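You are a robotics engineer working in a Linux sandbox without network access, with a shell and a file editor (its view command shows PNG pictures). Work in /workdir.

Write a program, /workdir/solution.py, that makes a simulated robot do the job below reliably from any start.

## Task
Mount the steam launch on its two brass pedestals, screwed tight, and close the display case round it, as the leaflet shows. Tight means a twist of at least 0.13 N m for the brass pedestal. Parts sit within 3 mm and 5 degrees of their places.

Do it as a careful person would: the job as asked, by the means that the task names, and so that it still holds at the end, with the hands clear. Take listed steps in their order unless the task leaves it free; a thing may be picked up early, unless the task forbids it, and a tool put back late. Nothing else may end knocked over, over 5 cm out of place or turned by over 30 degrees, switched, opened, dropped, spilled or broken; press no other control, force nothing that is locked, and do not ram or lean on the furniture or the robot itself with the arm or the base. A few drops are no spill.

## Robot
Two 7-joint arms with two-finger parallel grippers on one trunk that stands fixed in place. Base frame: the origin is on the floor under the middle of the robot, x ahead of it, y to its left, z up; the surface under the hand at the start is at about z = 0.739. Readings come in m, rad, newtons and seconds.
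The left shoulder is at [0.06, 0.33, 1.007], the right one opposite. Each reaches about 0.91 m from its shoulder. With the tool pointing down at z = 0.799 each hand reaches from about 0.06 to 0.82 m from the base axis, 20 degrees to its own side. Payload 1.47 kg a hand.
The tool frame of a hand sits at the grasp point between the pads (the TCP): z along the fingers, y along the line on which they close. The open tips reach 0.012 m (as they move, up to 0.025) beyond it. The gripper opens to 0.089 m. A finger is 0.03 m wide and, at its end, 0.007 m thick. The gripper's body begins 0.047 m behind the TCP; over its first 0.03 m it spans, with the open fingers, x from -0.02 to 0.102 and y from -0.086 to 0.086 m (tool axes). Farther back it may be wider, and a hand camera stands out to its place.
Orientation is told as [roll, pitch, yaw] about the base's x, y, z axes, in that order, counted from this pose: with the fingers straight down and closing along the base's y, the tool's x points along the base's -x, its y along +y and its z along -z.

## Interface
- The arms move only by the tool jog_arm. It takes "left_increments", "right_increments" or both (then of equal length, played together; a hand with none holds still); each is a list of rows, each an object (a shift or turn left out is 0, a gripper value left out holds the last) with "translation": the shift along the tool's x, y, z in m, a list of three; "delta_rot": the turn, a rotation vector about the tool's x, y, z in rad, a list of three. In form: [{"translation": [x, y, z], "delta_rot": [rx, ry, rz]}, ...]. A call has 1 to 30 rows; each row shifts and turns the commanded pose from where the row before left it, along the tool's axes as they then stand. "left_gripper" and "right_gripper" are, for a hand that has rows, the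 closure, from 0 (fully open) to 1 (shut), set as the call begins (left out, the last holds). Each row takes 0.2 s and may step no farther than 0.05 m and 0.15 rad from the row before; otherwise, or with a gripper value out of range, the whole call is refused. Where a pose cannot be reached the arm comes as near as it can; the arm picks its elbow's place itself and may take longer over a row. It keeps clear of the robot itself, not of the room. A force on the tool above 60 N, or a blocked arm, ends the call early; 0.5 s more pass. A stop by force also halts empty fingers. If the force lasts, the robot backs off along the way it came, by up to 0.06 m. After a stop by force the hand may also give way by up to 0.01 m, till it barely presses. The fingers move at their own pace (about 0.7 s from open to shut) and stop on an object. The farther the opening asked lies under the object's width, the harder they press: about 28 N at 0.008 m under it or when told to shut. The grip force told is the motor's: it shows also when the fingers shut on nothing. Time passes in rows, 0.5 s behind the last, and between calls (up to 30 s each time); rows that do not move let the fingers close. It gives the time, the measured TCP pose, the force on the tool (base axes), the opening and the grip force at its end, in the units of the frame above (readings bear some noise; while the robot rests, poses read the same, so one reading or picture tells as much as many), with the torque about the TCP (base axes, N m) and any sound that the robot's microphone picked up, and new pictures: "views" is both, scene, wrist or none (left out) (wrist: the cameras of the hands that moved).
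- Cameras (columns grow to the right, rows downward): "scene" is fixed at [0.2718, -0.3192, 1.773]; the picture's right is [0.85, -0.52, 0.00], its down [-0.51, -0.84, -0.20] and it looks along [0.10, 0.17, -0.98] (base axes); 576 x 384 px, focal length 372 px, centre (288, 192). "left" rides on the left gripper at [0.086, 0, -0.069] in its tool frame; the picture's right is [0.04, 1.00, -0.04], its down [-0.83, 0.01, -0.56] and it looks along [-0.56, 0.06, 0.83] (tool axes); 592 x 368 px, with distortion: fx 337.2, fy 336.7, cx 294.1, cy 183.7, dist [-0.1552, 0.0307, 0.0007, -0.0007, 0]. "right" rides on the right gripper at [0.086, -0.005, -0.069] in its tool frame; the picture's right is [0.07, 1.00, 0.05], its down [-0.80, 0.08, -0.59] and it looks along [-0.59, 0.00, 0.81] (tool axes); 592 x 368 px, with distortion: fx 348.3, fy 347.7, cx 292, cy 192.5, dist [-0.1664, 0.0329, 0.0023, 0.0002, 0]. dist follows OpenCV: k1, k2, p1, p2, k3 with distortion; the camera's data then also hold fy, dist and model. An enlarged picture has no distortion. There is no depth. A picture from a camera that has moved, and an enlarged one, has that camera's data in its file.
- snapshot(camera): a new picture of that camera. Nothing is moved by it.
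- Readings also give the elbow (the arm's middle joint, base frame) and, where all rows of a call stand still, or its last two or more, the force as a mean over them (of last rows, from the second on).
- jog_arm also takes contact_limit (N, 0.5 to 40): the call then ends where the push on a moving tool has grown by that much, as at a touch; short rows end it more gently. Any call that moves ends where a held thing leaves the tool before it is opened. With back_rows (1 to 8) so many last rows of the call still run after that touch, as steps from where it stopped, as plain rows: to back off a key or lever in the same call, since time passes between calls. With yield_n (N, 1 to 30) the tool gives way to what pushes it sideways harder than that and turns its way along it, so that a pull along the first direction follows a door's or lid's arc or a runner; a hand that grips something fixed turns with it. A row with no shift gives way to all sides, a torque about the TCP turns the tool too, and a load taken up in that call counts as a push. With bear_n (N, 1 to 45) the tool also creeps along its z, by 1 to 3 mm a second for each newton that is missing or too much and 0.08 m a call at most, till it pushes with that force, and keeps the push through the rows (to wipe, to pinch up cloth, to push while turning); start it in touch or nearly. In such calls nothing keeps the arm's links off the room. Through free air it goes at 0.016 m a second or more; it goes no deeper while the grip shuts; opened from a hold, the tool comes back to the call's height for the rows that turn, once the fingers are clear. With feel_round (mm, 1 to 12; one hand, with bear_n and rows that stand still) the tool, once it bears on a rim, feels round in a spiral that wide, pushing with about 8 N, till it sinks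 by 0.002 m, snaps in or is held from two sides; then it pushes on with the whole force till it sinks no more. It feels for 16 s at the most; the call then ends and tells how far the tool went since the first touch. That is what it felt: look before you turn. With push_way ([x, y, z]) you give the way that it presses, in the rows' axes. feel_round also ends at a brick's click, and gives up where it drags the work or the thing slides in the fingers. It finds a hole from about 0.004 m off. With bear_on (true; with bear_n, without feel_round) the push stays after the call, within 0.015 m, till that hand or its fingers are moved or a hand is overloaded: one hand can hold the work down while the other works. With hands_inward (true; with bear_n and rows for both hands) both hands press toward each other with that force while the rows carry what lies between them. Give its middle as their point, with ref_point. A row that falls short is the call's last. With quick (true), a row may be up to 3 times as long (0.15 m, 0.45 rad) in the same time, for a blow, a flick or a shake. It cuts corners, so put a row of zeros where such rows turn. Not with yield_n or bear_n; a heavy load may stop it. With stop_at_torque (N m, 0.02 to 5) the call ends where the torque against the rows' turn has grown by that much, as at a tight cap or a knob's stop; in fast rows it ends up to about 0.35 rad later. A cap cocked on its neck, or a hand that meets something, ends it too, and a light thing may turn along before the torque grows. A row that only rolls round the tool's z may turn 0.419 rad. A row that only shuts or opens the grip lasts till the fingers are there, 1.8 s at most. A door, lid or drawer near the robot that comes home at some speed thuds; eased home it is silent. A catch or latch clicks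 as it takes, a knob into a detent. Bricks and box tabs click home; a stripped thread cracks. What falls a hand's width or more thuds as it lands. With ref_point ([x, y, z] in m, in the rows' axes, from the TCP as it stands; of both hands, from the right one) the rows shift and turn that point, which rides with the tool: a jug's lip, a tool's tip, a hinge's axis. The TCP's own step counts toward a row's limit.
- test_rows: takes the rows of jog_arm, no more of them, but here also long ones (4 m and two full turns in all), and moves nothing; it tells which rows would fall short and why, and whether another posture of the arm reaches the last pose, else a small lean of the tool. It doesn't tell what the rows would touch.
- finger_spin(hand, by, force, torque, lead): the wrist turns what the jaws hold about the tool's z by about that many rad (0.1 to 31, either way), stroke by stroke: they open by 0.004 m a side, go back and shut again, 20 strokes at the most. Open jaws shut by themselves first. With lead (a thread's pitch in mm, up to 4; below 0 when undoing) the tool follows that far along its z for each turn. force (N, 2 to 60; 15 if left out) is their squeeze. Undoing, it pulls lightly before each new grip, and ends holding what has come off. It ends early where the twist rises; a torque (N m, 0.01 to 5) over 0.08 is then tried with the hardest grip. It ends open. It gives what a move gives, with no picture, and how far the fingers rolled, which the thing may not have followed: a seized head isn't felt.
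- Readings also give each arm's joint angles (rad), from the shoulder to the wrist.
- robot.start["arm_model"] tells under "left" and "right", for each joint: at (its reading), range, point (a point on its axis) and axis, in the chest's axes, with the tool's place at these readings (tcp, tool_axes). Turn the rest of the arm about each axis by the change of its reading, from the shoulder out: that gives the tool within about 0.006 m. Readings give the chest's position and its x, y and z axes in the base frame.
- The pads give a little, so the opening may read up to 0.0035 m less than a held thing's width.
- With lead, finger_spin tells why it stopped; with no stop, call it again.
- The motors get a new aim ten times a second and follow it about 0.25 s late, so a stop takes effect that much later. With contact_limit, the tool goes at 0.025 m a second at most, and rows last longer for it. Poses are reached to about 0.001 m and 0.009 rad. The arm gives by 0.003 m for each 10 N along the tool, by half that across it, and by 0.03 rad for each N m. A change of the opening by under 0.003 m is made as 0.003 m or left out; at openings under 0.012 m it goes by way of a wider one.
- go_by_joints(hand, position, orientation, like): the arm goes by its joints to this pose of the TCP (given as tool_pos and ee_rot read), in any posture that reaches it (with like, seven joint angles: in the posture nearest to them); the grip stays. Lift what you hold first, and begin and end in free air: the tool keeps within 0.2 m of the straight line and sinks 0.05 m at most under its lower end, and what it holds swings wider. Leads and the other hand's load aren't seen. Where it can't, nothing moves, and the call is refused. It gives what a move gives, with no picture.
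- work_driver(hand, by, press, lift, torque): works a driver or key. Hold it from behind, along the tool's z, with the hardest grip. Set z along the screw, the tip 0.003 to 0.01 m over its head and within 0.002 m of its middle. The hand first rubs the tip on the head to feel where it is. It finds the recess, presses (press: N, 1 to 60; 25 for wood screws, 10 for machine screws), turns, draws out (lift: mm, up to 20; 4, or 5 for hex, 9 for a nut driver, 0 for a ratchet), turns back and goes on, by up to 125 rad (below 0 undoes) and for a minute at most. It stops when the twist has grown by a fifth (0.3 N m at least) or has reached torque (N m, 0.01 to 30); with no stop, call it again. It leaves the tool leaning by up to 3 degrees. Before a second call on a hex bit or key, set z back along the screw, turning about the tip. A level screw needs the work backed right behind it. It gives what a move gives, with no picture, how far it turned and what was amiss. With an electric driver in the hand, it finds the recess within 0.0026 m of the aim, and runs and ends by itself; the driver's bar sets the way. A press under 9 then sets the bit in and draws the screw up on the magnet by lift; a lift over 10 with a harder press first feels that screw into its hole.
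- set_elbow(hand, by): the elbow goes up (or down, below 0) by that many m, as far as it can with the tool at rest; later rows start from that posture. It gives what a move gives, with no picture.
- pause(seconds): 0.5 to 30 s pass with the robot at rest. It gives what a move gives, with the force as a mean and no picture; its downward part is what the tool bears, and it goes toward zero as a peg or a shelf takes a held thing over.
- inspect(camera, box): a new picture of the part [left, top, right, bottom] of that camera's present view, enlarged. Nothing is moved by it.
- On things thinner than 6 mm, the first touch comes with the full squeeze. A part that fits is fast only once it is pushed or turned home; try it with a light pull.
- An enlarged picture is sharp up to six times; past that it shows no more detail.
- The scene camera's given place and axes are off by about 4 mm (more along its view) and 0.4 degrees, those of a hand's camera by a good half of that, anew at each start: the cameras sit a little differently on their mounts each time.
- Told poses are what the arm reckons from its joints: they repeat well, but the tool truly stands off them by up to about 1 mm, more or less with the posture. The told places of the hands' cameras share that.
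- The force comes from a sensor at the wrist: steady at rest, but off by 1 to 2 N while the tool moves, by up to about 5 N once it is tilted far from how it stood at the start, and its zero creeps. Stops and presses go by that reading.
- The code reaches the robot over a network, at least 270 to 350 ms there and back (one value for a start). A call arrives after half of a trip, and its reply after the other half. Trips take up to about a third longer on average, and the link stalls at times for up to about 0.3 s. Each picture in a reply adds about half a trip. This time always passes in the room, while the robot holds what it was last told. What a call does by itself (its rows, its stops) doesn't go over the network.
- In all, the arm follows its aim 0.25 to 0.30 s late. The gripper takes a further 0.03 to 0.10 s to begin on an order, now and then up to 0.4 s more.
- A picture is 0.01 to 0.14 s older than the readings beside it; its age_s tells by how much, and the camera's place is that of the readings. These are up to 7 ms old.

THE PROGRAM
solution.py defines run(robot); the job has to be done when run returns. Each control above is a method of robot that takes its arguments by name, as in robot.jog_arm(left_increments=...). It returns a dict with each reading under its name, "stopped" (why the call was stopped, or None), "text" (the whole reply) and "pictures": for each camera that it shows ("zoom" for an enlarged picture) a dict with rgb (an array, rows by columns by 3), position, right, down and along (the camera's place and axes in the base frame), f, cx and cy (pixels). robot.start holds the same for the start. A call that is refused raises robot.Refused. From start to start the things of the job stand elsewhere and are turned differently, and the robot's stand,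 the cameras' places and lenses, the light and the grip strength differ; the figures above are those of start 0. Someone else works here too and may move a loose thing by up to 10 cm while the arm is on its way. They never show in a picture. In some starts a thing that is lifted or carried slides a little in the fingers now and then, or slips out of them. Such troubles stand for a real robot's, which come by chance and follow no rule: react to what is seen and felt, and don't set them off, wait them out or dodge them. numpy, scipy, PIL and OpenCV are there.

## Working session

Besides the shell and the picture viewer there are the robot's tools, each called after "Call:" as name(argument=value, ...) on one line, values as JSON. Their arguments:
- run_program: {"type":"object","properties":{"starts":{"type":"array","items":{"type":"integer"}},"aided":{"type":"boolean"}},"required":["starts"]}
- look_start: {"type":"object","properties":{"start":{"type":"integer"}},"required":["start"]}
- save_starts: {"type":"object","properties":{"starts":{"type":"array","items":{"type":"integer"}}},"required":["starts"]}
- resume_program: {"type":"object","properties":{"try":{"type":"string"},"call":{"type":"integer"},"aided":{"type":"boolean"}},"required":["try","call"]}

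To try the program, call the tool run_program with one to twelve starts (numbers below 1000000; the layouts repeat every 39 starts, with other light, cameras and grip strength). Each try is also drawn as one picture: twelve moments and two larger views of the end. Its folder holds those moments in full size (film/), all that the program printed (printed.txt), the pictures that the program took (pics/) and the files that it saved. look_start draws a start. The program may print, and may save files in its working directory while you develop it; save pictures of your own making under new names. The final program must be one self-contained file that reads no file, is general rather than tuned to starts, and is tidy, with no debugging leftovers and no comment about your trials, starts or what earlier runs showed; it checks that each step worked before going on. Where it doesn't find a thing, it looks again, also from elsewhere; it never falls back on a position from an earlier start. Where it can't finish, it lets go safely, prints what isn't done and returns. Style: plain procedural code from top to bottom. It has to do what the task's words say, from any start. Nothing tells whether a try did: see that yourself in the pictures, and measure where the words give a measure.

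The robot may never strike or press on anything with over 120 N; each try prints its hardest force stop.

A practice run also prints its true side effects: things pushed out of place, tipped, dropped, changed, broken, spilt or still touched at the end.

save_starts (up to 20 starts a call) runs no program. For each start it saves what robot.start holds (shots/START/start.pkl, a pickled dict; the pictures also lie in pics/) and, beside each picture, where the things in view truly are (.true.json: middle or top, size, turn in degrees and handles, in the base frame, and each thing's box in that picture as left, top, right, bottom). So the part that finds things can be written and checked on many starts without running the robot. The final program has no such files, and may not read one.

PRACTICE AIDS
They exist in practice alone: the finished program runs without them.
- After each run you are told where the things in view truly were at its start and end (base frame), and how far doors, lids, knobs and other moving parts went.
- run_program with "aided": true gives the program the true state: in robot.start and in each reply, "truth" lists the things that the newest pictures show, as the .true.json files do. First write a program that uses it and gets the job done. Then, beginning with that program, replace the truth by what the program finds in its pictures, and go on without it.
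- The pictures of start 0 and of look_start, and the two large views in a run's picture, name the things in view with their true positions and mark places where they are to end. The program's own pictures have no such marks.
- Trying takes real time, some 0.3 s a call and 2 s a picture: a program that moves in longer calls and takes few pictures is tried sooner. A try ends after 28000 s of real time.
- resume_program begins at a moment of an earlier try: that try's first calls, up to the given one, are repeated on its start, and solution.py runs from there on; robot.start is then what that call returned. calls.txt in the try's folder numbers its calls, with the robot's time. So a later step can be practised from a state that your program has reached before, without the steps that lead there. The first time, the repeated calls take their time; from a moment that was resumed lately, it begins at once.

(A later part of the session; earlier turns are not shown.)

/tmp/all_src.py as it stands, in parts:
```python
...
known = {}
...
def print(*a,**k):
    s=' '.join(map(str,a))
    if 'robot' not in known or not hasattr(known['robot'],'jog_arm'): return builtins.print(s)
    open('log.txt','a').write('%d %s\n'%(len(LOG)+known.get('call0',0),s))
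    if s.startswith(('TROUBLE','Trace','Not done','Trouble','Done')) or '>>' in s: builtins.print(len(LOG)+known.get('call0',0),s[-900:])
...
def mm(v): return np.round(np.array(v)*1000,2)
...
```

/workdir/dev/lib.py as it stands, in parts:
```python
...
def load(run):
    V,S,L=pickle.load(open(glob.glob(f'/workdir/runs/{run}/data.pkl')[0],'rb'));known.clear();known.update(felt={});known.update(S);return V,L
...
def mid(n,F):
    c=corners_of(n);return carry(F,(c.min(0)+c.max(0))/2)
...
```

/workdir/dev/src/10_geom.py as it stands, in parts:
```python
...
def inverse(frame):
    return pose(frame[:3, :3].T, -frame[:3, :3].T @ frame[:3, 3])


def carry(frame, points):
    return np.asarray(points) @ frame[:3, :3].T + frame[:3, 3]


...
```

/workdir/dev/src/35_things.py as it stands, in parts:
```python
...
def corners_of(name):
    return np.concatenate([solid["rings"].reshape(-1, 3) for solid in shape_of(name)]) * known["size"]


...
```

```bash
cd /workdir/dev && cat src/70_find.py src/80_handle.py
```

```text
# ---------------------------------------------------------------- finding the parts

def hunt_on_board(name, views, reach=1.0, yaws=(-3.5, 3.5), rolls=None, heights=None, pitch=0.0):
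    """The frame in which a part most likely rests on or beside the board, within reach of where it was."""
    board = known["at"]["board"]
    x, y, _ = carry(inverse(board), middle_of(name if name in known["at"] else "board"))
    roll = {"launch": 2.2, "pedestal": 1.85}.get(kind_of(name), 0)
    low, high = zip(np.clip((x - reach, x + reach), -0.25, 0.3), np.clip((y - reach, y + reach), -0.55, 0.45),
                    heights or ((-0.014, 0.026) if roll else (-0.002, 0.006)), yaws, (-pitch, pitch),
                    rolls or (-roll, roll))
    frame = hunt(name, views, board, low, high, 5000 if reach < 0.05 else 36000 if roll or pitch else 10000)
    if reach > 0.05: print("   hunt", name, round(known["score"], 2), mm(carry(inverse(board), frame[:3, 3])).round(), frame[2, 2].round(2))  # DEV
    if name == "base":
        frame[2, 3] = board[2, 3]
        frame = frame @ turn(np.pi * Z * (frame[:3, 0] @ known["at"].get(name, frame)[:3, 0] < 0))
    return frame


def look_round(hand, name, points, distance, slants, margin=None):
    """Pictures of the points from different sides; enlarged ones, if a margin is given."""
    ways, views = [], []
    for slant in slants:
        hand, way = go_to_see(hand, name, points, distance, slant, unlike=ways)
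        ways.append(way)
        views.append(close_up(hand, points, margin) if margin else snapshot(hand))
    return views


def nearer_hand(point):
    return "left" if point[1] > 0 else "right"


def find_board():
    """Look down from in front of both shoulders and find the board. Gives the pictures."""
    height = TABLE_HEIGHT + BOARD_THICKNESS * MM
    views = []
    bounds = (0.35, -0.25, TABLE_HEIGHT, -0.4, 0, 0), (0.65, 0.3, TABLE_HEIGHT, 0.4, 0, 0)
    known["at"]["board"] = shift((0.45, 0.1, height))
    for hand, side in zip(HANDS, (1, -1)):
        raise_elbow(hand, 0.03)
        travel(hand, viewing_pose(hand, np.array([0.54, side * 0.26, height]), np.pi, 0.15, 0.46), FULL_OPENING)
        views.append(snapshot(hand))
    board = hunt("board", views, np.eye(4), *bounds, 4000)
    known["at"]["board"], support = fit("board", board, views, 0.012, LEVEL, 0.03)
    print("board", rel(board, known["at"]["board"]), support, known["size"])  # DEV
    if support < 0.5:
        raise Trouble("the board is not to be found")
    return views


def overview(swerve=0.0):
    """A picture of each half of the board, from above."""
    board, views = known["at"]["board"], []
    for hand, side in zip(HANDS, (1, -1)):
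        way = heading(-board[:3, 0]) + side * swerve
        point = spot(board, (-70 + 60 * abs(swerve), side * (130 + 60 * abs(swerve)), 0))
        views.append(snapshot(go_to_see(hand, "board", point, 0.42, 0.2, ways=[way])[0]))
    return views


def place_roughly(names, views):
    for name in names:
        frames = [hunt_on_board(name, views)]
        if name in known["taken"] and name not in PEDESTALS:
            frames += [hunt_on_board(name, views, 0.15, rolls=rolls, heights=heights, pitch=0.6) for rolls, heights in
                       (((-3, 0.2), (-0.014, 0.05)), ((-0.2, 3), (-0.014, 0.05)), ((-0.5, 0.5), (0.05, 0.145)))]
        frame, support = frames[0], 0
        if name not in PEDESTALS:
            freedom = LOOSE if name == "launch" or name in known["taken"] else SLIDING
            frame, support = max((fit(name, one, views, 0.005, freedom) for one in frames), key=lambda found: found[1])
            print("   rough", name, round(support, 2), err(name, frame))  # DEV
        known["at"][name] = frame if support > 0.6 else frames[0]


def touch_floor(hand):
    """How much higher than thought the finger tips find the base's floor; None if they can't get there."""
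    floor = spot(known["at"]["base"], (0, 0, FLOOR))
    tools = [tips_at(floor + 0.008 * Z, -Z, level(yaw), 0) for yaw in np.arange(0, 6.2, 0.3)]
    merit = merit_of(hand, tools, 0.03, rise=0.11) - 0.05 * effort(hand, tools)
    if merit.max() < -50:
        return None
    travel(hand, raised(tools[merit.argmax()], 0.13), 0)
    if not glance(hand, "base", (1e-6,) * 6):
        raise Trouble("the base has moved")
    glide(hand, raised(tools[merit.argmax()], 0.012))
    lower(hand, 0.035, 2.5)
    error = carry(tool_pose(hand), tip_length(0) * Z)[2] - floor[2]
    lift(hand, 0.13, 0.03)
    return error


def calibrate(hand):
    """Measure the base closely and by touch, and with it the parts' size and the hand's camera."""
    before = base = known["at"]["base"]
    views = look_round(hand, "base", carry(base, outline_points("base")), 0.36, (0.4,), 0.005)
    for end in (1, -1):
        tops = spot(base, [(end * POST_X, side * POST_Y, POST_TOP) for side in (-1, 1)])
        views += look_round(hand, "base", tops, 0.17, (0.7, 0.3), 0.015)
    base, support = fit("base", base, views, 0.005, LEVEL, 0.02, [hand])
    print("calib", hand, round(support, 2), round(known["size"], 4), mm(known["fix"][hand]), rel(before, base))  # DEV
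    if support < 0.7:
        raise Trouble("the base has moved")
    known["at"]["base"] = base
    error = touch_floor(hand)
    base = raised(base, before[2, 3] - base[2, 3] if error is None else error)
    known["at"]["base"], support = fit("base", base, views, 0.002, SLIDING, 0.02, [hand])
    known["at"]["board"][2, 3] = base[2, 3]
    print("touch", error and mm(error), round(support, 2), round(known["size"], 4), mm(known["fix"][hand]))  # DEV


def find_plate(hand):
    """Turn the base's frame so that the name plate lies on its -y side."""
    base = known["at"]["base"]
    if base[0, 1] < 0:
        base = base @ turn(np.pi * Z)
    plate, wood = (spot(base, [(i * x, -61, z) for x in xs for i in (-1, 1) for z in (13, 15, 17)])
                   for xs in (range(2, 36, 3), range(60, 110, 4)))
    hand, _ = go_to_see(hand, "name plate", plate - 0.003 * base[:3, 1], 0.22, 0.8, ways=[heading(base[:3, 1])])
    view = close_up(hand, wood)
    redness = tints(view)[..., 0]
    contrast = np.median(sample(redness, project(view, wood))) - np.median(sample(redness, project(view, plate)))
    print("plate", contrast)  # DEV
    known["at"]["base"] = base if contrast > 0.12 else base @ turn(np.pi * Z)


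def find_panes():
    board, views = known["at"]["board"], []
    for way, slant in ((0.6, 0.4), (1.57, 0.5), (2.6, 0.4)):
        hand, _ = go_to_see("left", "rack", spot(board, (20, 250, 70)), 0.3, slant, ways=[way + heading(board[:3, 0])])
        views.append(snapshot(hand))
    for name in RACK:
        known["at"][name], support = hunt_pane(name, views, rack_slot(name))
        print("  ", name, round(support, 2), err(name, known["at"][name]))  # DEV


def search_pane(name, near):
    """Look all round a point for a pane: in the case's grooves, where it was taken, or fallen in any way."""
    views = look_round(nearer_hand(near), name, near, 0.38, (0.2, 0.55, 0.55, 0.55))
    base, support = fit("base", known["at"]["base"], views, 0.003, SLIDING)
    if support > 0.6:
        known["at"]["base"] = base
    maps = [edge_map(view) * unexplained(view, name) for view in views]
    for side in (-1, 1):
        frame = slot_frames(name, side)[0]
        print("   slot", side, edge_scores(pane_outlines(name, frame), views, maps, 20).round(2))  # DEV
        if edge_scores(pane_outlines(name, frame), views, maps, 20)[2] > 0.5:
            return frame
    frame = hunt_pane(name, views, known["taken"].get(name, rack_slot(name)), near)[0]
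    print("   search", known["scores"], err(name, frame))  # DEV
    return frame


def survey():
    """Find all parts, and correct the hands' cameras."""
    views = find_board() + overview()
    known["at"]["board"] = fit("board", known["at"]["board"], views, 0.008, LEVEL, 0.03)[0]
    place_roughly(("base", "lid", "launch"), views)
    known["at"]["base"] = fit("base", known["at"]["base"], views, 0.006, LEVEL, 0.02)[0]
    known["at"].update({name: rack_slot(name) for name in RACK})
    hand = nearer_hand(middle_of("base"))
    calibrate(other(hand))
    calibrate(hand)
    known["at"]["board"] = fit("board", known["at"]["board"], views, 0.004, SLIDING)[0]
    place_roughly(("lid", "launch", *PEDESTALS), views)
    find_plate(hand)
    find_panes()


def guesses(name, views):
    """Frames from which to start fitting a part: as it was, or going by its colours near there."""
    yield known["at"][name]
    if name in PEDESTALS:
        for yaw, rolls in [(0, (0, 0.05)), (0, (3.09, 3.14)), *product(np.arange(4) * np.pi / 2, [(1.3, 1.85)])]:
            frame = hunt_on_board(name, views, 0.025, (yaw, yaw + np.pi / 2), rolls)
            yield from (frame @ turn(spin * Z) for spin in np.arange(3) * FLAT / 3)
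    else:
        yield from (hunt_on_board(name, views, 0.025, (yaw, yaw + 3.5)) for yaw in (0, 2, 4))


def measure(hand, name):
    """Look at a loose part from two sides. True if it is near where it was thought to be."""
    distance = {"pedestal": 0.17, "launch": 0.24}.get(kind_of(name), 0.3)
    views = look_round(hand, name, carry(known["at"][name], outline_points(name)), distance, (0.3, 0.6), 0.02)
    if name in RACK:
        frame, support = hunt_pane(name, views, known["at"][name])
    else:
        doubt = 0.0015 if name in PEDESTALS else 0.004
        fits = [fit(name, frame, views, doubt, SLIDING if name == "base" else LOOSE) for frame in guesses(name, views)]
        frame, support = max(fits, key=lambda found: found[1])
    print("measure", name, hand, round(support, 2), err(name, frame), frame[2, 2].round(3))  # DEV
    if seen := support > (0.7 if name in RACK else 0.62):
        known["at"][name] = frame
    return seen


def find(hand, name):
    """Measure a loose part; if it is no longer where it was, search the table from ever other sides."""
    before, near = known["at"][name], np.r_[middle_of(name)[:2], known["at"]["board"][2, 3] + 0.03]
    for stray in (0, 0.05, 0.1):
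        if name in known["lost"]:
            known["at"][name] = before
            if name in RACK:
                known["at"][name] = search_pane(name, near + stray * level(CHANCE.uniform(0, 2 * np.pi)))
            else:
                place_roughly([name], overview(CHANCE.uniform(-0.3, 0.3)) + overview(CHANCE.uniform(0.8, 1.5)))
            hand = nearer_hand(middle_of(name))
        known["lost"].add(name)
        if (name in RACK and any(in_slot(name, side) for side in (-1, 1))) or measure(hand, name):
            known["lost"].remove(name)
            return
    known["at"][name] = before
    raise Trouble(f"the {name} is not to be found")


def glance(hand, name, freedom, doubt=0.002, least=0.55):
    """From where the hand is, check and correct a part's frame. False if the part isn't there."""
    view = close_up(hand, carry(known["at"][name], outline_points(name)))
    frame, support = fit(name, known["at"][name], [view], doubt, freedom)
    print("   glance", name, round(support, 2), rel(known["at"][name], frame), err(name, frame))  # DEV
    if support > least:
        known["at"][name] = frame
    return support > least




# ---------------------------------------------------------------- taking and placing

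def holder(name):
    return next((hand for hand, held in known["held"].items() if held[0] == name), None)


def tool_for(hand, frame):
    """The tool pose that brings the held part to the frame."""
    return frame @ inverse(known["held"][hand][1])


def top_of(name):
    return carry(known["at"][name], corners_of(name))[:, 2].max()


def take(hand, name, grip):
    """Come down on the part and grip it."""
    park(other(hand))
    tool = known["at"][name] @ grip["tool"]
    rise = top_of(name) - carry(tool, tip_length(grip["open"]) * Z)[2] + 0.015 * abs(tool[2, 0]) + 0.012
    travel(hand, raised(tool, rise), grip["open"])
    sideways = 0.002 * np.abs(known["at"][name][:3, :3].T @ tool[:3, 1])
    if not glance(hand, name, (*sideways + (0.02 if "pane" in name else 0.2) * MM, 1e-4, 1e-4, 1e-4), least=0.4):
        raise Trouble(f"the {name} has moved")
    glide(hand, raised(known["at"][name] @ grip["tool"], rise - 0.006))
    if not lower(hand, rise - 0.006, 4) and tool_pose(hand)[2, 3] > tool[2, 3] + 0.002:
        raise Trouble(f"something is in the way to the {name}")
    set_fingers(hand, 0)
    print("   grip", name, hand, mm(opening(hand)), mm(grip["width"]), rel(known["at"][name] @ grip["tool"], tool_pose(hand)))  # DEV
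    if abs(opening(hand) - grip["width"]) > 0.0015 + 0.1 * grip["width"]:
        set_fingers(hand, grip["open"])
        raise Trouble(f"the fingers missed the {name}")
    held = inverse(tool_pose(hand)) @ known["at"][name]
    pinch = held @ grip["shut"] @ shift(0.015 * Z)
    square = shift(-pinch[1, 3] * Y) @ turn_about(pinch[:3, 3], np.cross(pinch[:3, 1], Y))
    known["held"][hand], known["width"][hand] = (name, square @ held), opening(hand)
    known["taken"][name] = known["at"][name]
    known["mounted"].pop(name, None)


def fetch(name, make_plan):
    """Find the part and grip it as make_plan(hands) says. Gives the hand."""
    plan = make_plan(HANDS)
    if name not in known["mounted"]:
        find(plan[0] if plan else nearer_hand(middle_of(name)), name)
        plan = make_plan(HANDS)
    if not plan:
        raise Trouble(f"there is no way to carry the {name}")
    take(plan[0], name, plan[1])
    return plan[0]


def bring(hand, tool):
    park(other(hand))
    travel(hand, tool)


def look_in_hand(hand, freedom=LOOSE, view=None):
    """Measure how the held part sits in the fingers: it may have slid down or swung between them."""
    name = known["held"][hand][0]
    before, tool = known["at"][name], tool_pose(hand)
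    view = view or close_up(hand, carry(raised(before, -0.003), outline_points(name)), 0.012)
    stride = 0.002 if name in PEDESTALS else 0.004
    swings = np.array([0, -1, 1, -2, 2, -3, 3]) * 2 * stride / np.ptp(corners_of(name), axis=0).max()
    frame, support = before, 0
    for swing, drop in product(swings, stride * np.arange(7)):
        guess = turn_about(carry(tool, 0.015 * Z), swing * tool[:3, 1]) @ raised(before, -drop)
        fitted = fit(name, guess, [view], 0.45 * stride, freedom)
        if fitted[1] > support + 0.02:
            frame, support = fitted
        if support > (0.7 if swing else 0.92):
            break
    print("   in hand", name, round(support, 2), rel(before, frame), err(name, frame))  # DEV
    if support < 0.55:
        raise Trouble(f"the {name} does not sit in the fingers as it should")
    known["at"][name], known["held"][hand] = frame, (name, inverse(tool) @ frame)


def check_base(hand):
    before = known["at"]["base"]
    if not glance(hand, "base", SLIDING):
        find(other(hand), "base")
        park(other(hand))
    if np.any(np.greater(apart(before, known["at"]["base"]), (0.01, 0.07))):
        raise Trouble("the base has moved")


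def let_go(hand, play, rise):
    relieve(hand)
    del known["held"][hand]
    set_fingers(hand, opening(hand) + play)
    glide(hand, raised(known["aim"][hand], rise), 0.02)


def put_back(hand):
    """Set the held part down where it was taken."""
    name = known["held"][hand][0]
    tool = tool_for(hand, known["taken"][name])
    bring(hand, raised(tool, 0.04))
    lower(hand, 0.048, 4)
    let_go(hand, 0.012, 0.05)


def handiest(hand, goals, rise, costs=0):
    """Which of the frames the hand can best bring its part to."""
    tools = tool_for(hand, np.array(goals))
    return np.argmax(merit_of(hand, tools, opening(hand) + 0.012, rise=rise) - costs - 0.03 * effort(hand, tools))


def confirm(hand, name, goal):
    """Look whether a part that was let go sits at its goal in the case. Of a pane, only the upper rim shows well."""
    seat = inverse(known["at"]["base"]) @ goal
    known["at"][name] = goal
    views = look_round(hand, name, carry(goal, outline_points(name)), 0.28, (0.35, 0.65), 0.03)
    base, base_support = fit("base", known["at"]["base"], views, 0.003, LEVEL)
    part, freedom = (kind_of(name) + " rim", (0.002, 0.002, 0.01, 1e-5, 0.02, 0.1)) if "pane" in name else (name, LOOSE)
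    frame, support = fit(part, base @ seat, views, 0.0015, freedom)
    distance, angle = apart(base @ seat, frame)
    print("confirm", name, round(base_support, 2), round(support, 2), rel(base @ seat, frame))  # DEV
    if min(support, base_support) < 0.5 or distance > 0.0028 or angle > 0.06:
        raise Trouble(f"the {name} does not sit in its place")
    base[2, 3] = known["at"]["base"][2, 3]
    known["at"].update({"base": base, name: base @ seat})
    known["mounted"][name] = seat


def height_over(name, goal):
    return known["at"][name][2, 3] - goal[2, 3]
```

```bash
cd /workdir/dev && cat src/82_pedestal.py src/84_case.py src/90_job.py src/99_run.py
```

```text
# ---------------------------------------------------------------- the pedestals

def upright(name):
    return known["at"][name][2, 2] > 0.85


def free_spots(name, count=8):
    """Places on the board, some way apart, with the most room round them."""
    board = known["at"]["board"]
    spots = spot(board, [(x, y, 0) for x in range(-120, 121, 20) for y in range(-340, 341, 20)])
    gaps = distance_to(spots + 0.004 * Z, things_but(name, "board") + [(SHAPES["board"][1:], board)])
    merit = np.minimum(gaps, 0.07) - 0.05 * cdist(spots, [middle_of("base"), middle_of(name)]).sum(1) - (gaps < 0.03)
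    chosen = []
    while len(chosen) < count and merit.max() > -0.5:
        chosen.append(spots[merit.argmax()])
        merit[np.linalg.norm(spots - chosen[-1], axis=1) < 0.05] = -1
    return chosen


def tilted_stands(name, up):
    """Frames, and their costs, of a pedestal that leans on its foot's rim so little that it will drop upright."""
    options = list(product(free_spots(name), np.arange(12) * np.pi / 6, (0.25, 0.4, 0.55)))
    goals = [shift(point + MM * Z) @ turn(yaw * Z) @ turn(tilt * np.cross(up, Z)) @ shift(foot_width() / 2 * up)
             for point, yaw, tilt in options]
    costs = [2 * tilt + 3 * np.linalg.norm(point - middle_of(name)) for point, _, tilt in options]
    return np.array(goals), np.array(costs)


def set_down(hand, goals, costs):
    name = known["held"][hand][0]  # DEV
    goal = goals[handiest(hand, goals, 0.04, costs)]
    bring(hand, raised(tool_for(hand, goal), 0.02))
    true_hold(hand)  # DEV
    lower(hand, 0.028, 2.5)
    print("   down", goal[2, 2].round(2), rel(goal, known["at"][name]), force(hand))  # DEV
    let_go(hand, 0.012, 0.05)


def stand_up(name):
    """Set a lying pedestal on its foot; one that is hemmed in is only brought into the open."""
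    frame = known["at"][name]
    goals, costs = tilted_stands(name, upper_flat(frame))
    plan = abs(frame[2, 2]) < 0.5 and plan_carry(name, side_grips(frame), goals, HANDS, 0.04, costs)
    if not plan:
        under = np.r_[middle_of(name)[:2], carry(frame, corners_of(name))[:, 2].min()]
        goals = np.array([shift(point) @ turn(yaw * Z) @ shift(-under) @ frame
                          for point in free_spots(name)[:4] for yaw in np.arange(12) * np.pi / 6])
        plan, costs = plan_carry(name, any_grips(frame), []), CHANCE.uniform(0, 0.1, len(goals))
    if not plan:
        raise Trouble(f"there is no room to take the {name}")
    take(plan[0], name, plan[1])
    lift(plan[0], 0.03)
    set_down(plan[0], goals, costs)


def screwing_pose(seat, yaw):
    """The tool pose for a pedestal that stands at the seat, with the camera heading that way."""
    return tips_at(seat + 3.5 * MM * Z, -Z, level(yaw - np.pi / 2), foot_width())


def free_sector(hand, seat):
    """The first heading and the size of the widest clockwise swing that the hand can make round the seat."""
    step = np.pi / 36
    yaws = heading(shoulder_of(hand) - seat) - step * np.arange(1, 72)
    tools = np.array([screwing_pose(seat + 0.001 * Z, yaw) for yaw in yaws])
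    posts = distance_to(np.array([carry(tool, hand_balls(hand, 0.036)[:, :3]) for tool in tools]),
                        [(SHAPES["base"][2:6], known["at"]["base"])]) - hand_balls(hand, 0.036)[:, 3]
    free = (ease(hand, tools) > 0.2) & (posts.min(1) > 0.008) & (room(hand, tools, 0.036, ["base", *PEDESTALS]) > 0.01)
    runs = ndimage.label(free)[0]
    widest = np.flatnonzero(runs == np.argmax(np.bincount(runs, minlength=2)[1:]) + 1)
    return (yaws[widest[0]], step * (len(widest) - 1)) if len(widest) else (0, 0)


def seat_of(name):
    return spot(known["at"]["base"], (PEDESTALS[name] * STUD_X, 0, FLOOR))


def stroke_for(hand, name):
    """The heading at which the strokes begin, and their length: a whole number of the foot's flats."""
    first, size = free_sector(hand, seat_of(name))
    stroke = min(size // FLAT - 1, 6) * FLAT
    return first - (size - stroke - FLAT) / 2 - 0.2 * FLAT, stroke


def plan_screwing(name):
    """The best hand and grip for taking an upright pedestal and screwing it down; None if there is no way."""
    plans, grips = [], foot_grips()
    tools = known["at"][name] @ np.array([grip["tool"] for grip in grips])
    for hand in HANDS:
        first, stroke = stroke_for(hand, name)
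        merit = (merit_of(hand, tools, grips[0]["open"], [name]) - 0.05 * effort(hand, tools) + stroke
                 + ease(hand, raised(screwing_pose(seat_of(name), first - stroke / 2), 0.1))
                 + 10 * on_stud(name) * tools[:, :3, 0] @ level(first))
        if stroke > 0.9 * FLAT and merit.max() > -50:
            plans.append((merit.max(), hand, grips[merit.argmax()]))
    return max(plans, key=lambda plan: plan[0])[1:] if plans else None


def put_on_stud(hand, name, yaw):
    """Lower the held pedestal till the stud is in its bore."""
    bring(hand, raised(screwing_pose(seat_of(name), yaw), 0.125))
    check_base(hand)
    glide(hand, raised(screwing_pose(seat_of(name), yaw), 0.04))
    check_base(hand)
    look_in_hand(hand)
    frame = known["at"][name]
    goal = pose((turn(np.cross(frame[:3, 2], Z)) @ frame)[:3, :3], seat_of(name))
    for offset in [0 * X] + [1.3 * MM * level(angle) for angle in np.arange(6) * np.pi / 3]:
        glide(hand, shift(offset + 0.015 * Z) @ tool_for(hand, goal), 0.01)
        lower(hand, 0.015, 8, 0.003)
        print("   on stud", rel(goal, known["at"][name]), force(hand))  # DEV
        if height_over(name, goal) < 0.005:
            return
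    raise Trouble(f"the {name} does not go on its stud")


def spin(hand, by, step, sink=0.0, wait=0, **options):
    """Turn clockwise about the upright through the pedestal, after some rows of rest."""
    start, count = known["aim"][hand], int(abs(by) / step) + 1
    shares = np.r_[np.zeros(wait), np.arange(1, count + 1) / count]
    middle = carry(start, 0.02 * Z)
    return follow(hand, [raised(turn_about(middle, -share * by * Z) @ start, -share * sink) for share in shares],
                  **options)


def tighten(hand, stroke, idle):
    """Turn on in small steps, holding the base down. True once the twist is well over what is asked."""
    set_fingers(hand, 0)
    press(hand, 5, idle[0], 0.004)
    most = gone = 0
    while gone < stroke and (gone < 0.3 or most > 0.06):
        step = 0.08 if most < 0.11 else 0.035
        spin(hand, step, 0.03)
        now, gone = abs(twist(hand) - idle[1]), gone + step
        print("   tight", round(now, 3), force(hand), opening(hand))  # DEV
        if now > 0.21 or (most > 0.16 and now < most - 0.03):
            return True
        most = max(most, now)
    return False


def screw_down(hand, name, stroke, idle, free):
    """Turn the pedestal stroke by stroke, gripping flat after flat, till it is tight. free tells if it is loose."""
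    del known["held"][hand]
    known["aim"][hand] = tool = tool_pose(hand)
    ready = turn_about(carry(tool, 0.02 * Z), np.cross(tool[:3, 2], -Z)) @ tool
    centred = screwing_pose(known["at"][name][:3, 3] - 0.5 * MM * Z, heading(tool[:3, 0]))
    if np.any(np.greater(apart(centred @ shift(0.02 * Z), tool @ shift(0.02 * Z)), (0.0018, 0.03))):
        set_fingers(hand, foot_width() + 0.01)
        move(hand, ready := centred)
    for _ in range(int(32 / stroke) + 6):
        if free:
            free = spin(hand, stroke, 0.15, 0.0008 + PITCH * stroke / 2 / np.pi, 3, width=0, stop_at_torque=0.07)
        elif tighten(hand, stroke, idle):
            return
        else:
            free = abs(twist(hand) - idle[1]) < 0.06
        print("   stroke", free, rel(ready, tool_pose(hand)), force(hand), twist(hand), opening(hand))  # DEV
        if abs(opening(hand) - foot_width()) > 0.002:
            raise Trouble(f"the {name} has come off its stud")
        gone = (heading(ready[:3, 0]) - heading(tool_pose(hand)[:3, 0]) + 0.5) % (2 * np.pi) - 0.5
        back = np.round(gone / FLAT - 0.3) * FLAT
        spin(hand, -back, 0.4, -0.0008, 3, width=foot_width() + 0.01)
        ready, known["aim"][hand] = raised(ready, -PITCH * back / 2 / np.pi), tool_pose(hand)
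        move(hand, ready @ turn((gone - back) * Z))
    raise Trouble(f"the {name} does not get tight")


def on_stud(name):
    return upright(name) and np.linalg.norm(known["at"][name][:3, 3] - seat_of(name)) < 0.005


def take_pedestal(name):
    """Get the pedestal by its foot from above, standing it up first if need be. Gives the hand."""
    for _ in range(4):
        find(nearer_hand(middle_of(name)), name)
        if plan := upright(name) and plan_screwing(name):
            take(plan[0], name, plan[1])
            return plan[0]
        stand_up(name)
    raise Trouble(f"the {name} does not stay on its foot")


def mount_pedestal(name):
    if holder(name) and not upright(name):
        put_back(holder(name))
    hand = holder(name) or take_pedestal(name)
    first, stroke = stroke_for(hand, name)
    print("   sector", hand, first, stroke)  # DEV
    idle, fresh = (force(hand)[2], twist(hand)), not on_stud(name)
    if fresh:
        lift(hand, 0.03)
        idle = force(hand)[2], twist(hand)
        put_on_stud(hand, name, first)
    screw_down(hand, name, stroke, idle, fresh)
    known["at"][name] = pose(tool_pose(hand)[:3, :3] @ TOOL_DOWN, seat_of(name))
    known["aim"][hand] = tool_pose(hand)
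    set_fingers(hand, foot_width() + 0.012)
    lift(hand, 0.04)
    seen = glance(hand, "base", SLIDING) and glance(hand, name, (0.0005, 0.0005, 0.01, 1e-4, 1e-4, 0.2))
    lift(hand, 0.08, 0.03)
    if not seen or not on_stud(name):
        raise Trouble(f"the {name} does not sit on its stud")
    known["mounted"][name] = shift(sized((PEDESTALS[name] * STUD_X, 0, FLOOR)))




# ---------------------------------------------------------------- the launch, the panes and the lid

def feel_in(hand, goal, depth, offsets, look=look_in_hand):
    """Lower the held part from just over the depth above its goal till it enters, trying each offset (mm, mm, rad)."""
    name = known["held"][hand][0]
    for x, y, yaw in offsets:
        look(hand)
        mouth = raised(goal @ nudge((x * MM, y * MM, 0, 0, 0, yaw)), depth)
        glide(hand, raised(tool_for(hand, mouth), 0.005), 0.01)
        print("   over", rel(mouth, known["at"][name]))  # DEV
        lower(hand, 0.015, 4)
        print("   feel", (x, y, yaw), rel(raised(goal, depth), known["at"][name]), force(hand), known["reading"][hand + "_wrist_torque"])  # DEV
        if height_over(name, mouth) < -min(0.007, 0.7 * depth):
            return
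        glide(hand, raised(known["aim"][hand], 0.009))
    raise Trouble(f"the {name} does not go in")


def launch_goal():
    return in_base(0, 0, FLOOR + PEDESTAL_HEIGHT - KEEL)


def mount_launch(name):
    hand = holder(name)
    if not hand:
        hand = fetch(name, lambda hands: plan_carry(name, launch_grips(), [launch_goal()], hands, 0.1))
        lift(hand, 0.04)
    bring(hand, raised(tool_for(hand, launch_goal()), 0.11))
    check_base(hand)
    look_in_hand(hand)
    glide(hand, raised(tool_for(hand, launch_goal()), 0.035))
    feel_in(hand, launch_goal(), sized(KEEL), [(0, 0, 0), (2, 0, 0), (-2, 0, 0), (0, 2, 0), (0, -2, 0)])
    lower(hand, 0.015, 10)
    print("   push", rel(launch_goal(), known["at"][name]), force(hand))  # DEV
    let_go(hand, 0.012, 0.1)
    confirm(hand, name, launch_goal())


def plan_pane(name, side, hands=HANDS):
    return plan_carry(name, pane_grips(name), slot_frames(name, side), hands, sized(POST_TOP - FLOOR) + 0.012)


def come_to_watch(hand):
    """A hand's own camera sees its pane only edge on, so the other hand comes to look at its face, if it can."""
    name = known["held"][hand][0]
    frame = known["at"][name]
    points = np.concatenate([carry(raised(frame, height), outline_points(name)) for height in (0, -0.04)])
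    stand = best_view(other(hand), name, points, 0.28, 0.9, ways=[heading(side * frame[:3, 1]) for side in (-1, 1)])
    print("   watch", stand and (round(stand[1], 2), stand[0][:3, 3].round(2)))  # DEV
    if stand:
        travel(other(hand), stand[0], FULL_OPENING)


def watch_pane(hand):
    """Measure, against the posts in the other hand's picture, how the pane sits in the fingers."""
    if not is_parked(other(hand)):
        name = known["held"][hand][0]
        view = close_up(other(hand), carry(raised(known["at"][name], -0.02), outline_points(name)), 0.04)
        base, support = fit("base", known["at"]["base"], [view], 0.002, (0.002,) * 3 + (0.004,) * 3)
        print("   watch base", round(support, 2), rel(known["at"]["base"], base))  # DEV
        if support > 0.55:
            view["told"] = known["at"]["base"] @ inverse(base) @ view["told"]
        look_in_hand(hand, (0.01, 1e-5, 0.01, 1e-5, 0.2, 1e-5), view)


def slide_pane_in(name, side):
    depth = sized(POST_TOP - FLOOR)
    hand = holder(name)
    if not hand:
        hand = fetch(name, lambda hands: plan_pane(name, side, hands))
        lift(hand, depth + 0.01 if height_over(name, known["at"]["base"]) > 0.016 else 0.03, 0.008)
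    way = handiest(hand, slot_frames(name, side), depth + 0.012)
    above = raised(tool_for(hand, slot_frames(name, side)[way]), depth + 0.015)
    inward = shift(-0.03 * side * known["at"]["base"][:3, int("long" in name)])
    bring(hand, inward @ above)
    check_base(hand)
    come_to_watch(hand)
    watch_pane(hand)
    goal = slot_frames(name, side)[way]
    above = raised(tool_for(hand, goal), depth + 0.015)
    if above[2, 3] > known["aim"][hand][2, 3]:
        glide(hand, inward @ above)
    glide(hand, above)
    skew = 1.6 / PANE_LENGTH[kind_of(name)]
    offsets = [(0, 0, 0), (0, 0.8, 0), (0, -0.8, 0), (0.9, 0, 0), (-0.9, 0, 0), (0, 0, skew), (0, 0, -skew)]
    feel_in(hand, goal, depth, offsets, watch_pane)
    park(other(hand))
    lower(hand, height_over(name, goal) + 0.008, 8, 0.005)
    print("   down", rel(goal, known["at"][name]), force(hand), known["reading"][hand + "_wrist_torque"])  # DEV
    if height_over(name, goal) > 0.025:
        lift(hand, depth + 0.015 - height_over(name, goal), 0.008)
        raise Trouble(f"the {name} sticks")
    let_go(hand, 0.012, 0.05)
    confirm(hand, name, goal)


def mount_pane(name):
    """Put a pane in the side that suits it and its twin; a side that is hard to reach is served from the other."""
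    twin = next(pane for pane in RACK if pane != name and kind_of(pane) == kind_of(name))
    if name not in known["side"]:
        merit = {(pane, side): (plan_pane(pane, side) or (0, 0, -9))[2] for pane in (name, twin) for side in (-1, 1)}
        side = max((-1, 1), key=lambda side: merit[name, side] + merit[twin, -side])
        if min(merit[name, side], merit[twin, -side]) < -2:
            side = min((-1, 1), key=lambda side: merit[name, side])
            known["via"].add(name)
        known["side"].update({name: side, twin: -side})
    if name in known["via"]:
        slide_pane_in(name, -known["side"][name])
        known["via"].remove(name)
    slide_pane_in(name, known["side"][name])


def lid_goals():
    return [in_base(0, 0, POST_TOP - LID_REBATE, yaw) for yaw in (0, np.pi)]


def mount_lid(name):
    hand = holder(name)
    if not hand:
        hand = fetch(name, lambda hands: plan_carry(name, knob_grips(), lid_goals(), hands, 0.035))
        lift(hand, 0.04)
    look_in_hand(hand)
    way = handiest(hand, lid_goals(), 0.035)
    bring(hand, raised(tool_for(hand, lid_goals()[way]), 0.035))
    check_base(hand)
    goal = lid_goals()[way]
    feel_in(hand, goal, sized(LID_REBATE), [(0, 0, 0), (0, 1.2, 0), (0, -1.2, 0), (1.2, 0, 0), (-1.2, 0, 0)])
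    lower(hand, 0.01, 10)
    print("   push", rel(goal, known["at"][name]), force(hand))  # DEV
    let_go(hand, 0.014, 0.05)
    confirm(hand, name, goal)




# ---------------------------------------------------------------- the job

def mount_pedestals():
    """Begin with one that is held, else with the one that has been tried less: it may be in the other's way."""
    for name in sorted(PEDESTALS, key=lambda name: (not holder(name), known["tried"].count(name))):
        if name not in known["mounted"]:
            known["tried"].append(name)
            mount_pedestal(name)
            checkpoint("p" + name[-1])  # DEV


def back_off():
    """Stop pushing, and take an empty hand off whatever it is at."""
    for hand in HANDS:
        if not is_parked(hand):
            relieve(hand)
            if hand not in known["held"] and opening(hand) < 0.07:
                set_fingers(hand, opening(hand) + 0.008 * (known["reading"][hand + "_grasp_force"] > 5))
                rise_clear(hand, FULL_OPENING)


def insist(step, *arguments):
    """Do a step, and again from wherever it went wrong; a part that gives trouble twice is taken anew."""
    held_through = 0
    for attempt in range(ATTEMPTS):
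        try:
            if attempt:
                back_off()
                held_through = (held_through + 1) * len(known["held"])
                if held_through > 1:
                    held_through = 0
                    put_back(*known["held"])
                for name in known["lost"] & set(known["taken"]):
                    find(nearer_hand(middle_of(name)), name)
            step(*arguments)
            return True
        except (Trouble, known["robot"].Refused) as trouble:
            print(f"Trouble: {trouble}")
            checkpoint("t%d" % (len(LOG) + known.get("call0", 0)))  # DEV
    return False


def clear_hands():
    for hand in [*known["held"], *HANDS]:
        try:
            back_off()
            put_back(hand) if hand in known["held"] else park(hand)
        except (Trouble, known["robot"].Refused) as trouble:
            print(f"Trouble: {trouble}")


def run(robot):
    wake(robot)
    steps = [(survey,), (mount_pedestals,), (mount_launch, "launch"),
             *((mount_pane, f"{kind} {number}") for kind in PANE_LENGTH for number in (1, 2)), (mount_lid, "lid")]
    for step in steps:
        if not insist(*step):
            break
    clear_hands()
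    missing = [name for name in (*PEDESTALS, "launch", *RACK, "lid") if name not in known["mounted"]]
    print("Not done, still to be mounted: " + ", ".join(missing) if missing else "Done: the launch is in its case.")
```

```bash
cd /workdir/dev && cat res.sh devtail.py exp9.py lib.py ed.py r lg; ls
```

```text
#!/bin/bash
cd /workdir/dev; if [ "$1" = none ]; then echo "RESUME=None;TRIES=${2:-1};UNTIL='$3'" > cfg.py; else echo "RESUME='$(ls /workdir/runs/$1/ck_$2.pkl)';TRIES=${3:-1};UNTIL='$4'" > cfg.py; grep "checkpoint $2 " -h /workdir/runs/$1/*.txt; fi; ./mk.sh cfg.py exp9.py
# ---- development helpers
import pickle, time
np.set_printoptions(precision=4, suppress=True, linewidth=160)
LOG = []
import builtins,os
def print(*a,**k):
    s=' '.join(map(str,a))
    if 'robot' not in known or not hasattr(known['robot'],'jog_arm'): return builtins.print(s)
    open('log.txt','a').write('%d %s\n'%(len(LOG)+known.get('call0',0),s))
    if s.startswith(('TROUBLE','Trace','Not done','Trouble','Done')) or '>>' in s: builtins.print(len(LOG)+known.get('call0',0),s[-900:])
_act = act
def act(control, **a):
    assert len(LOG)<1000,'too many calls'
    try:
        r = _act(control, **a)
    except known['robot'].Refused as e:
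        print('REFUSED', control, e); raise
    LOG.append((control, a, {k: v for k, v in r.items() if k != 'pictures'}))
    if r['stopped'] and 'was asked' not in r['stopped'] and 'amount asked' not in r['stopped']: print('   [%d] stop:' % len(LOG), r['stopped'][:150])
    for l in r['text'].split('\n'):
        if l and control!='set_elbow' and not l.startswith(('left_','right_','chest','left joints','right joints','time','stopped','taken','stops so far')) and 'cx and cy' not in l: print('   [%d] >> %s'%(len(LOG),l[:160]))
    return r
def extra():
    return [l for l in known['reading']['text'].split('\n') if not l.startswith(('left_', 'right_', 'chest', 'left joints', 'right joints'))]
def truth(name):
    return [t for t in known['reading']['truth'] if t['name'] == name]

VIEWS=[]
_snapshot,_close_up=snapshot,close_up
def _keep(v):
    v['call']=len(LOG); v['at']={k:f.copy() for k,f in known['at'].items()}; VIEWS.append(v); return v
def snapshot(*a,**k): return _keep(_snapshot(*a,**k))
def close_up(*a,**k): return _keep(_close_up(*a,**k))
def state(): return {k:v for k,v in known.items() if k!='robot'}
def checkpoint(tag):
    import copy
    print('== checkpoint',tag,'call',len(LOG)+known.get('call0',0),'t',known['reading']['time_s'],'cpu',round(time.process_time()))
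    pickle.dump(dict(state(),call0=len(LOG)+known.get('call0',0)),open('ck_%s.pkl'%tag,'wb'))
def resume(robot,path):
    known.clear(); known.update(pickle.load(open(path,'rb')),robot=robot); known['reading'].update(robot.start)
def dump():
    checkpoint('end')
    pickle.dump((VIEWS,state(),LOG),open('data.pkl','wb'))
def mm(v): return np.round(np.array(v)*1000,2)
def rel(a,b):
    e=inverse(a)@b; return '%s mm %s mrad'%(mm(e[:3,3]),np.round(turn_of(e)*1000,1))
def truth_frames(T=None):
    out={};n={}
    names={'display case base':'base','model steam launch':'launch','display case lid':'lid','brass pedestal':'pedestal','long pane':'long pane','short pane':'short pane','display case project board':'board'}
    for t in (T or known['reading']['truth']):
        k=names.get(t['name'])
        if not k: continue
        F=shift(t['centre'])@turn(Z*np.radians(t['yaw']))
        if k=='board': F=F@turn(Z*np.pi/2)@shift(Z*(.0117-t['size'][2]/2))
        else: F=F@turn(X*np.radians(t['tilt'] if 'pane' not in k else 0))@shift(-Z*t['size'][2]/2)
        if k in('pedestal','long pane','short pane'): n[k]=n.get(k,0)+1; k+=' %d'%n[k]
        out[k]=F
    return out
def err(n,F):
    T=known['reading'].get('truth')
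    if not T: return ''
    c=corners_of(n);m=(c.min(0)+c.max(0))/2
    d=[carry(F,m)-carry(G,m) for k,G in truth_frames([t for t in T if 'centre' in t and 'yaw' in t]).items() if kind_of(k)==kind_of(n)]
    return 'err %s'%mm(min(d,key=np.linalg.norm)).round(1) if d else ''

def true_hold(h):
    if 'truth' in known['reading']:
        n=known['held'][h][0];snapshot(h)
        print('   hold',n,err(n,known['at'][n]),[(t.get('tilt'),t['yaw']) for t in known['reading']['truth'] if t['name']==kind_of(n) and np.linalg.norm(t['centre']-middle_of(n))<.03])

# ---- fault injection: FAULTS maps a part's name to a list of row counts after which it is dropped
FAULTS={}
_act2=act
def act(control, **a):
    for h,(n,g) in list(known.get('held',{}).items()):
        rows=a.get(h+'_increments')
        if control=='jog_arm' and rows and FAULTS.get(n):
            k=FAULTS[n][0]
            if k>=len(rows): FAULTS[n][0]-=len(rows); continue
            FAULTS[n].pop(0)
            w=opening(h)
            if k: _act2(control,**{h+'_increments':rows[:k]})
            print('   FAULT',n,tool_pose(h)[:3,3])
            _act2(control,**{h+'_increments':rows[k:k+3],h+'_gripper':1-(w+.012)/FULL_OPENING})
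            r=_act2(control,**{h+'_increments':[{'translation':[0,0,0]}]*2,h+'_gripper':1.0})
            r['stopped']='dropped'
            return r
    return _act2(control,**a)

def run(robot):
  import traceback
  global ATTEMPTS
  ATTEMPTS=TRIES
  try:
    if RESUME: resume(robot,RESUME)
    else: wake(robot)
    if RESUME and 'ck_t' in RESUME: back_off()
    for tag,*a in [('survey',survey),('peds',mount_pedestals),('launch',mount_launch,'launch'),
      ('s1',mount_pane,'short pane 1'),('s2',mount_pane,'short pane 2'),('l1',mount_pane,'long pane 1'),('l2',mount_pane,'long pane 2'),('lid',mount_lid,'lid')]:
        if tag in known['done']: continue
        if not insist(*a): return
        known['done'].append(tag);checkpoint(tag)
        if tag==UNTIL: return
    for h in HANDS: park(h)
    print('Done')
  except Exception: print(traceback.format_exc())
  finally: dump()
import glob,pickle,json
src=''.join(open(f).read() for f in sorted(glob.glob('/workdir/dev/src/*.py')))+open('/workdir/dev/devtail.py').read()
open('/tmp/all_src.py','w').write(src)
exec(compile(src,'/tmp/all_src.py','exec'))
from mont import mont
def shot_truth(s):
    T={}
    for f in glob.glob('/workdir/shots/%s/pics/*.true.json'%s):
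        d=json.load(open(f))
        for t in (d if isinstance(d,list) else d['things']):
            if 'centre' in t: T[(t['name'],tuple(t['centre']))]=t
    return list(T.values())
SHOTS=sorted(int(x.split('/')[-1]) for x in glob.glob('/workdir/shots/*'))
def load(run):
    V,S,L=pickle.load(open(glob.glob(f'/workdir/runs/{run}/data.pkl')[0],'rb'));known.clear();known.update(felt={});known.update(S);return V,L
def draw(v,at,col=(255,0,255)):
    im=v['rgb'].copy()
    for n,F in at.items():
        P=visible_edges(v,shape_of(n),F,[])[0]
        if len(P):
            for p in project(v,place(F,P)): im[int(round(p[1])),int(round(p[0]))]=col; im[int(round(p[1])),int(round(p[0]))+1]=col
    return im
def heat(m): return np.clip(np.stack([m*90+0,m*90,-m*90],-1),0,255).astype(np.uint8)
def mid(n,F):
    c=corners_of(n);return carry(F,(c.min(0)+c.max(0))/2)
def why(h,tool,w,ign,lim=.004):
    c,r=arm_balls(h,tool[None],w,*postures(h,tool[None])[2:])
    for nm,th in [(m,(shape_of(m),F)) for m,F in known['at'].items() if m not in ign]+[('sur%d'%j,([x],known['at']['board'])) for j,x in enumerate(SURROUNDINGS)]:
        d=(distance_to(c,[th])-r)[0]
        if d.min()<lim: print('  ',nm,mm(d.min()),mm(carry(inverse(tool),c[0,d.argmin()])))
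def calls(L,a,b,h):
    c0=known.get('call0',0)-len(L) if False else 0
    for i in range(a-1,b):
        c,x,r=L[i]
        if h+'_tool_pos' in r: print(i+1,c[:4],len(x.get(h+'_increments',[])),x.get('contact_limit',''),mm(r[h+'_tool_pos']),r[h+'_contact_force'],mm(r[h+'_grip_width']),(r['stopped'] or '')[:70])
def ck(run,tag): known.update(pickle.load(open(f'/workdir/runs/{run}/ck_{tag}.pkl','rb')))
import re
def sub(p,a,b,n=1):
    p='/workdir/dev/'+p;s=open(p).read()
    assert a in s,(p,a[:60])
    open(p,'w').write(s.replace(a,b) if n==0 else s.replace(a,b,n))
def fn(p,name,new):
    p='/workdir/dev/'+p;s=open(p).read()
    lines=s.split('\n');i=[k for k,l in enumerate(lines) if l.startswith('def %s('%name)][0];j=i+1
    while j<len(lines) and (lines[j]=='' or lines[j][0]==' '): j+=1
    new=new.strip('\n').split('\n')+['',''] if new else []
    open(p,'w').write('\n'.join(lines[:i]+new+(lines[j:] or [''])))
#!/bin/bash
# run a python snippet from stdin with lib loaded
cd /workdir/dev; (echo "exec(open('/workdir/dev/lib.py').read())"; cat) > /workdir/dev/_snip$$.py; python3 /workdir/dev/_snip$$.py "$@"; rm /workdir/dev/_snip$$.py
#!/bin/bash
grep -v "elbow\|  stroke\|  tight\|checkpoint t${4:+\\|$4}" /workdir/runs/$1/log.txt | awk "\$1>=${2:-0} && \$1<=${3:-9999}" | sed 's/  */ /g;s/\[ /[/g;s/; the commanded.*//;s/np.float64//g' | cut -c1-150
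carries.py
cfg.py
common.py
devtail.py
drops.pkl
ed.py
exp1.py
exp10.py
exp11.py
exp12.py
exp2.py
exp3.py
exp4.py
exp5.py
exp6.py
exp7.py
exp8.py
exp9.py
lg
lib.py
lib0.py
m1.py
m2.py
m3.py
m4.py
meas.py
mk.sh
mont.py
moves.py
r
res.sh
shapes0.py
show.py
src
t1.py
t2.py
t3.py
t4.py
t5.py
t6.py
t7.py
t8.py
t9.py
```

```bash
cd /workdir/dev && cat exp11.py mk.sh carries.py; ls /workdir/runs | tail -25; ./r <<'E'
D=pickle.load(open('drops.pkl','rb'))
for (s,n),F in sorted(D.items(),key=lambda x:(x[0][1],str(x[0][0]))):
    load('029_start%s'%s)
    F=F if np.shape(F)==(4,4) else F[0]
    B=known['at']['board'];c=carry(inverse(B)@F,corners_of(n))
    print(s,n,mm(carry(inverse(B),mid(n,F))).round(),'zrange',mm([c[:,2].min(),c[:,2].max()]).round(),'axes z',F[2,:3].round(2),'base',mm(carry(inverse(B),known['at']['base'][:3,3])).round())
E
```

```text
def run(robot):
  import traceback
  try:
    wake(robot)
    R=np.random.default_rng(int(abs(robot.start['left_tool_pos'][0])*1e4)+int(robot.start['pictures']['scene']['rgb'].sum()))
    insist(survey); checkpoint('survey')
    known['drops']=[]
    for name in ['short pane %d'%R.integers(1,3),'long pane %d'%R.integers(1,3),'launch','lid']:
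        FAULTS[name]=[int(R.integers(4,22))]
        try: (mount_pane if 'pane' in name else mount_launch if name=='launch' else mount_lid)(name)
        except Trouble as t:
            print('Trouble',t)
            if 'slipped' not in str(t): continue
            F=known['at'][name].copy(); p=middle_of(name); p[2]=known['at']['board'][2,3]+.03
            h=[h for h in HANDS if not is_parked(h)][0]
            lift(h,max(.01,p[2]+.2-tool_pose(h)[2,3]),.03)
            del known['at'][name]
            i0=len(VIEWS);ways=[];T=[]
            for sl in (.2,.55,.55,.55):
                h,w=go_to_see(h,name,p,.38,sl,unlike=ways);ways.append(w);snapshot(h);T+=known['reading']['truth']
            known['drops'].append((name,F,i0,T))
            known['at'][name]=raised(F,-.5)
            known['lost'].clear()
  except Exception: print(traceback.format_exc())
  finally: dump()
#!/bin/bash
cd /workdir/dev; cat $(ls src/*.py | grep -v 99_) devtail.py "$@" > ../solution.py; python3 -m py_compile ../solution.py
import sys;sys.path.insert(0,'/workdir/dev')
from lib import *
import re
for d in sorted(glob.glob('/workdir/runs/%s*'%sys.argv[1])):
    run=d.split('/')[-1];V,L=load(run);o=run[4:]+':';c0=known.get('call0',0)
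    for l in open(d+'/log.txt'):
        m=re.match(r'(\d+)    grip (.*) (left|right) ([\d.]+)',l)
        if not m: continue
        i=int(m[1])-1-c0;h=m[3];w=L[i][2][h+'_grip_width'];j=i
        ts=L[i][2]['time_s'];f=L[i][2][h+'_grasp_force']
        while j<len(L)-1 and abs(L[j][2].get(h+'_grip_width',w)-w)<.0022: j+=1
        r=L[j][2] if 'time_s' in L[j][2] else L[j-1][2];out=r.get(h+'_grip_width',w)<w-.002
        o+=' %s%s %ds'%(m[2][:2],m[2][-1] if m[2][-1] in '12' else '',r['time_s']-ts)+(' OUT(h%d)'%(1000*(r[h+'_tool_pos'][2]-L[i][2][h+'_tool_pos'][2])) if out else '')+','
    print(o,'F',f if 'f' in dir() else '')
027_start1
027_start2
027_start3
027_start4
027_start6
027_start7
027_start8
027_start9
028_start1
028_start10
028_start11
028_start12
028_start13
028_start2
028_start4
028_start7
029_start0
029_start13
029_start16
029_start17
029_start20
029_start3
029_start6
029_start9
030_start0Traceback (most recent call last):
  File "/workdir/dev/_snip6832.py", line 5, in <module>
    F=F if np.shape(F)==(4,4) else F[0]
                                   ~^^^
KeyError: 0
```

```bash
cd /workdir/dev && python3 carries.py 028 2>&1 | tail -80
```

```text
start1: pe1 4s OUT(h45), pe2 4s OUT(h42), pe1 18s, pe1 29s, pe2 17s, pe2 19s, la 25s, sh1 33s, sh2 33s, lo1 3s OUT(h167), lo1 93s, lo1 2s OUT(h29), lo1 87s, lo1 26s OUT(h122), lo1 30s, F 25.4
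start10: pe1 13s, pe1 26s, pe2 16s, pe2 24s, la 20s, sh1 1s OUT(h29), sh1 45s, sh2 32s, lo1 31s, lo2 33s, li 21s, F 28.0
start11: pe2 18s, pe2 33s, pe1 28s, la 25s, sh1 44s, sh2 37s, lo1 37s, lo2 39s, li 21s, F 27.5
start12: pe1 19s, pe1 37s, pe2 26s, pe2 23s, F 27.6
start13: pe1 22s, pe2 17s, pe2 27s, la 26s, sh1 41s, sh2 33s, lo1 52s, lo2 47s, li 20s, F 27.9
start2: pe1 3s OUT(h115), pe2 18s, pe1 17s, pe1 38s, la 42s, sh1 1s OUT(h29), sh1 1s OUT(h29), sh1 32s, sh2 33s, lo1 58s, lo2 48s, li 23s, F 28.0
start4: pe1 14s OUT(h178), pe2 20s, pe2 13s, F 27.9
start7: pe1 16s, pe1 33s, pe2 5s OUT(h43), F 27.7
```

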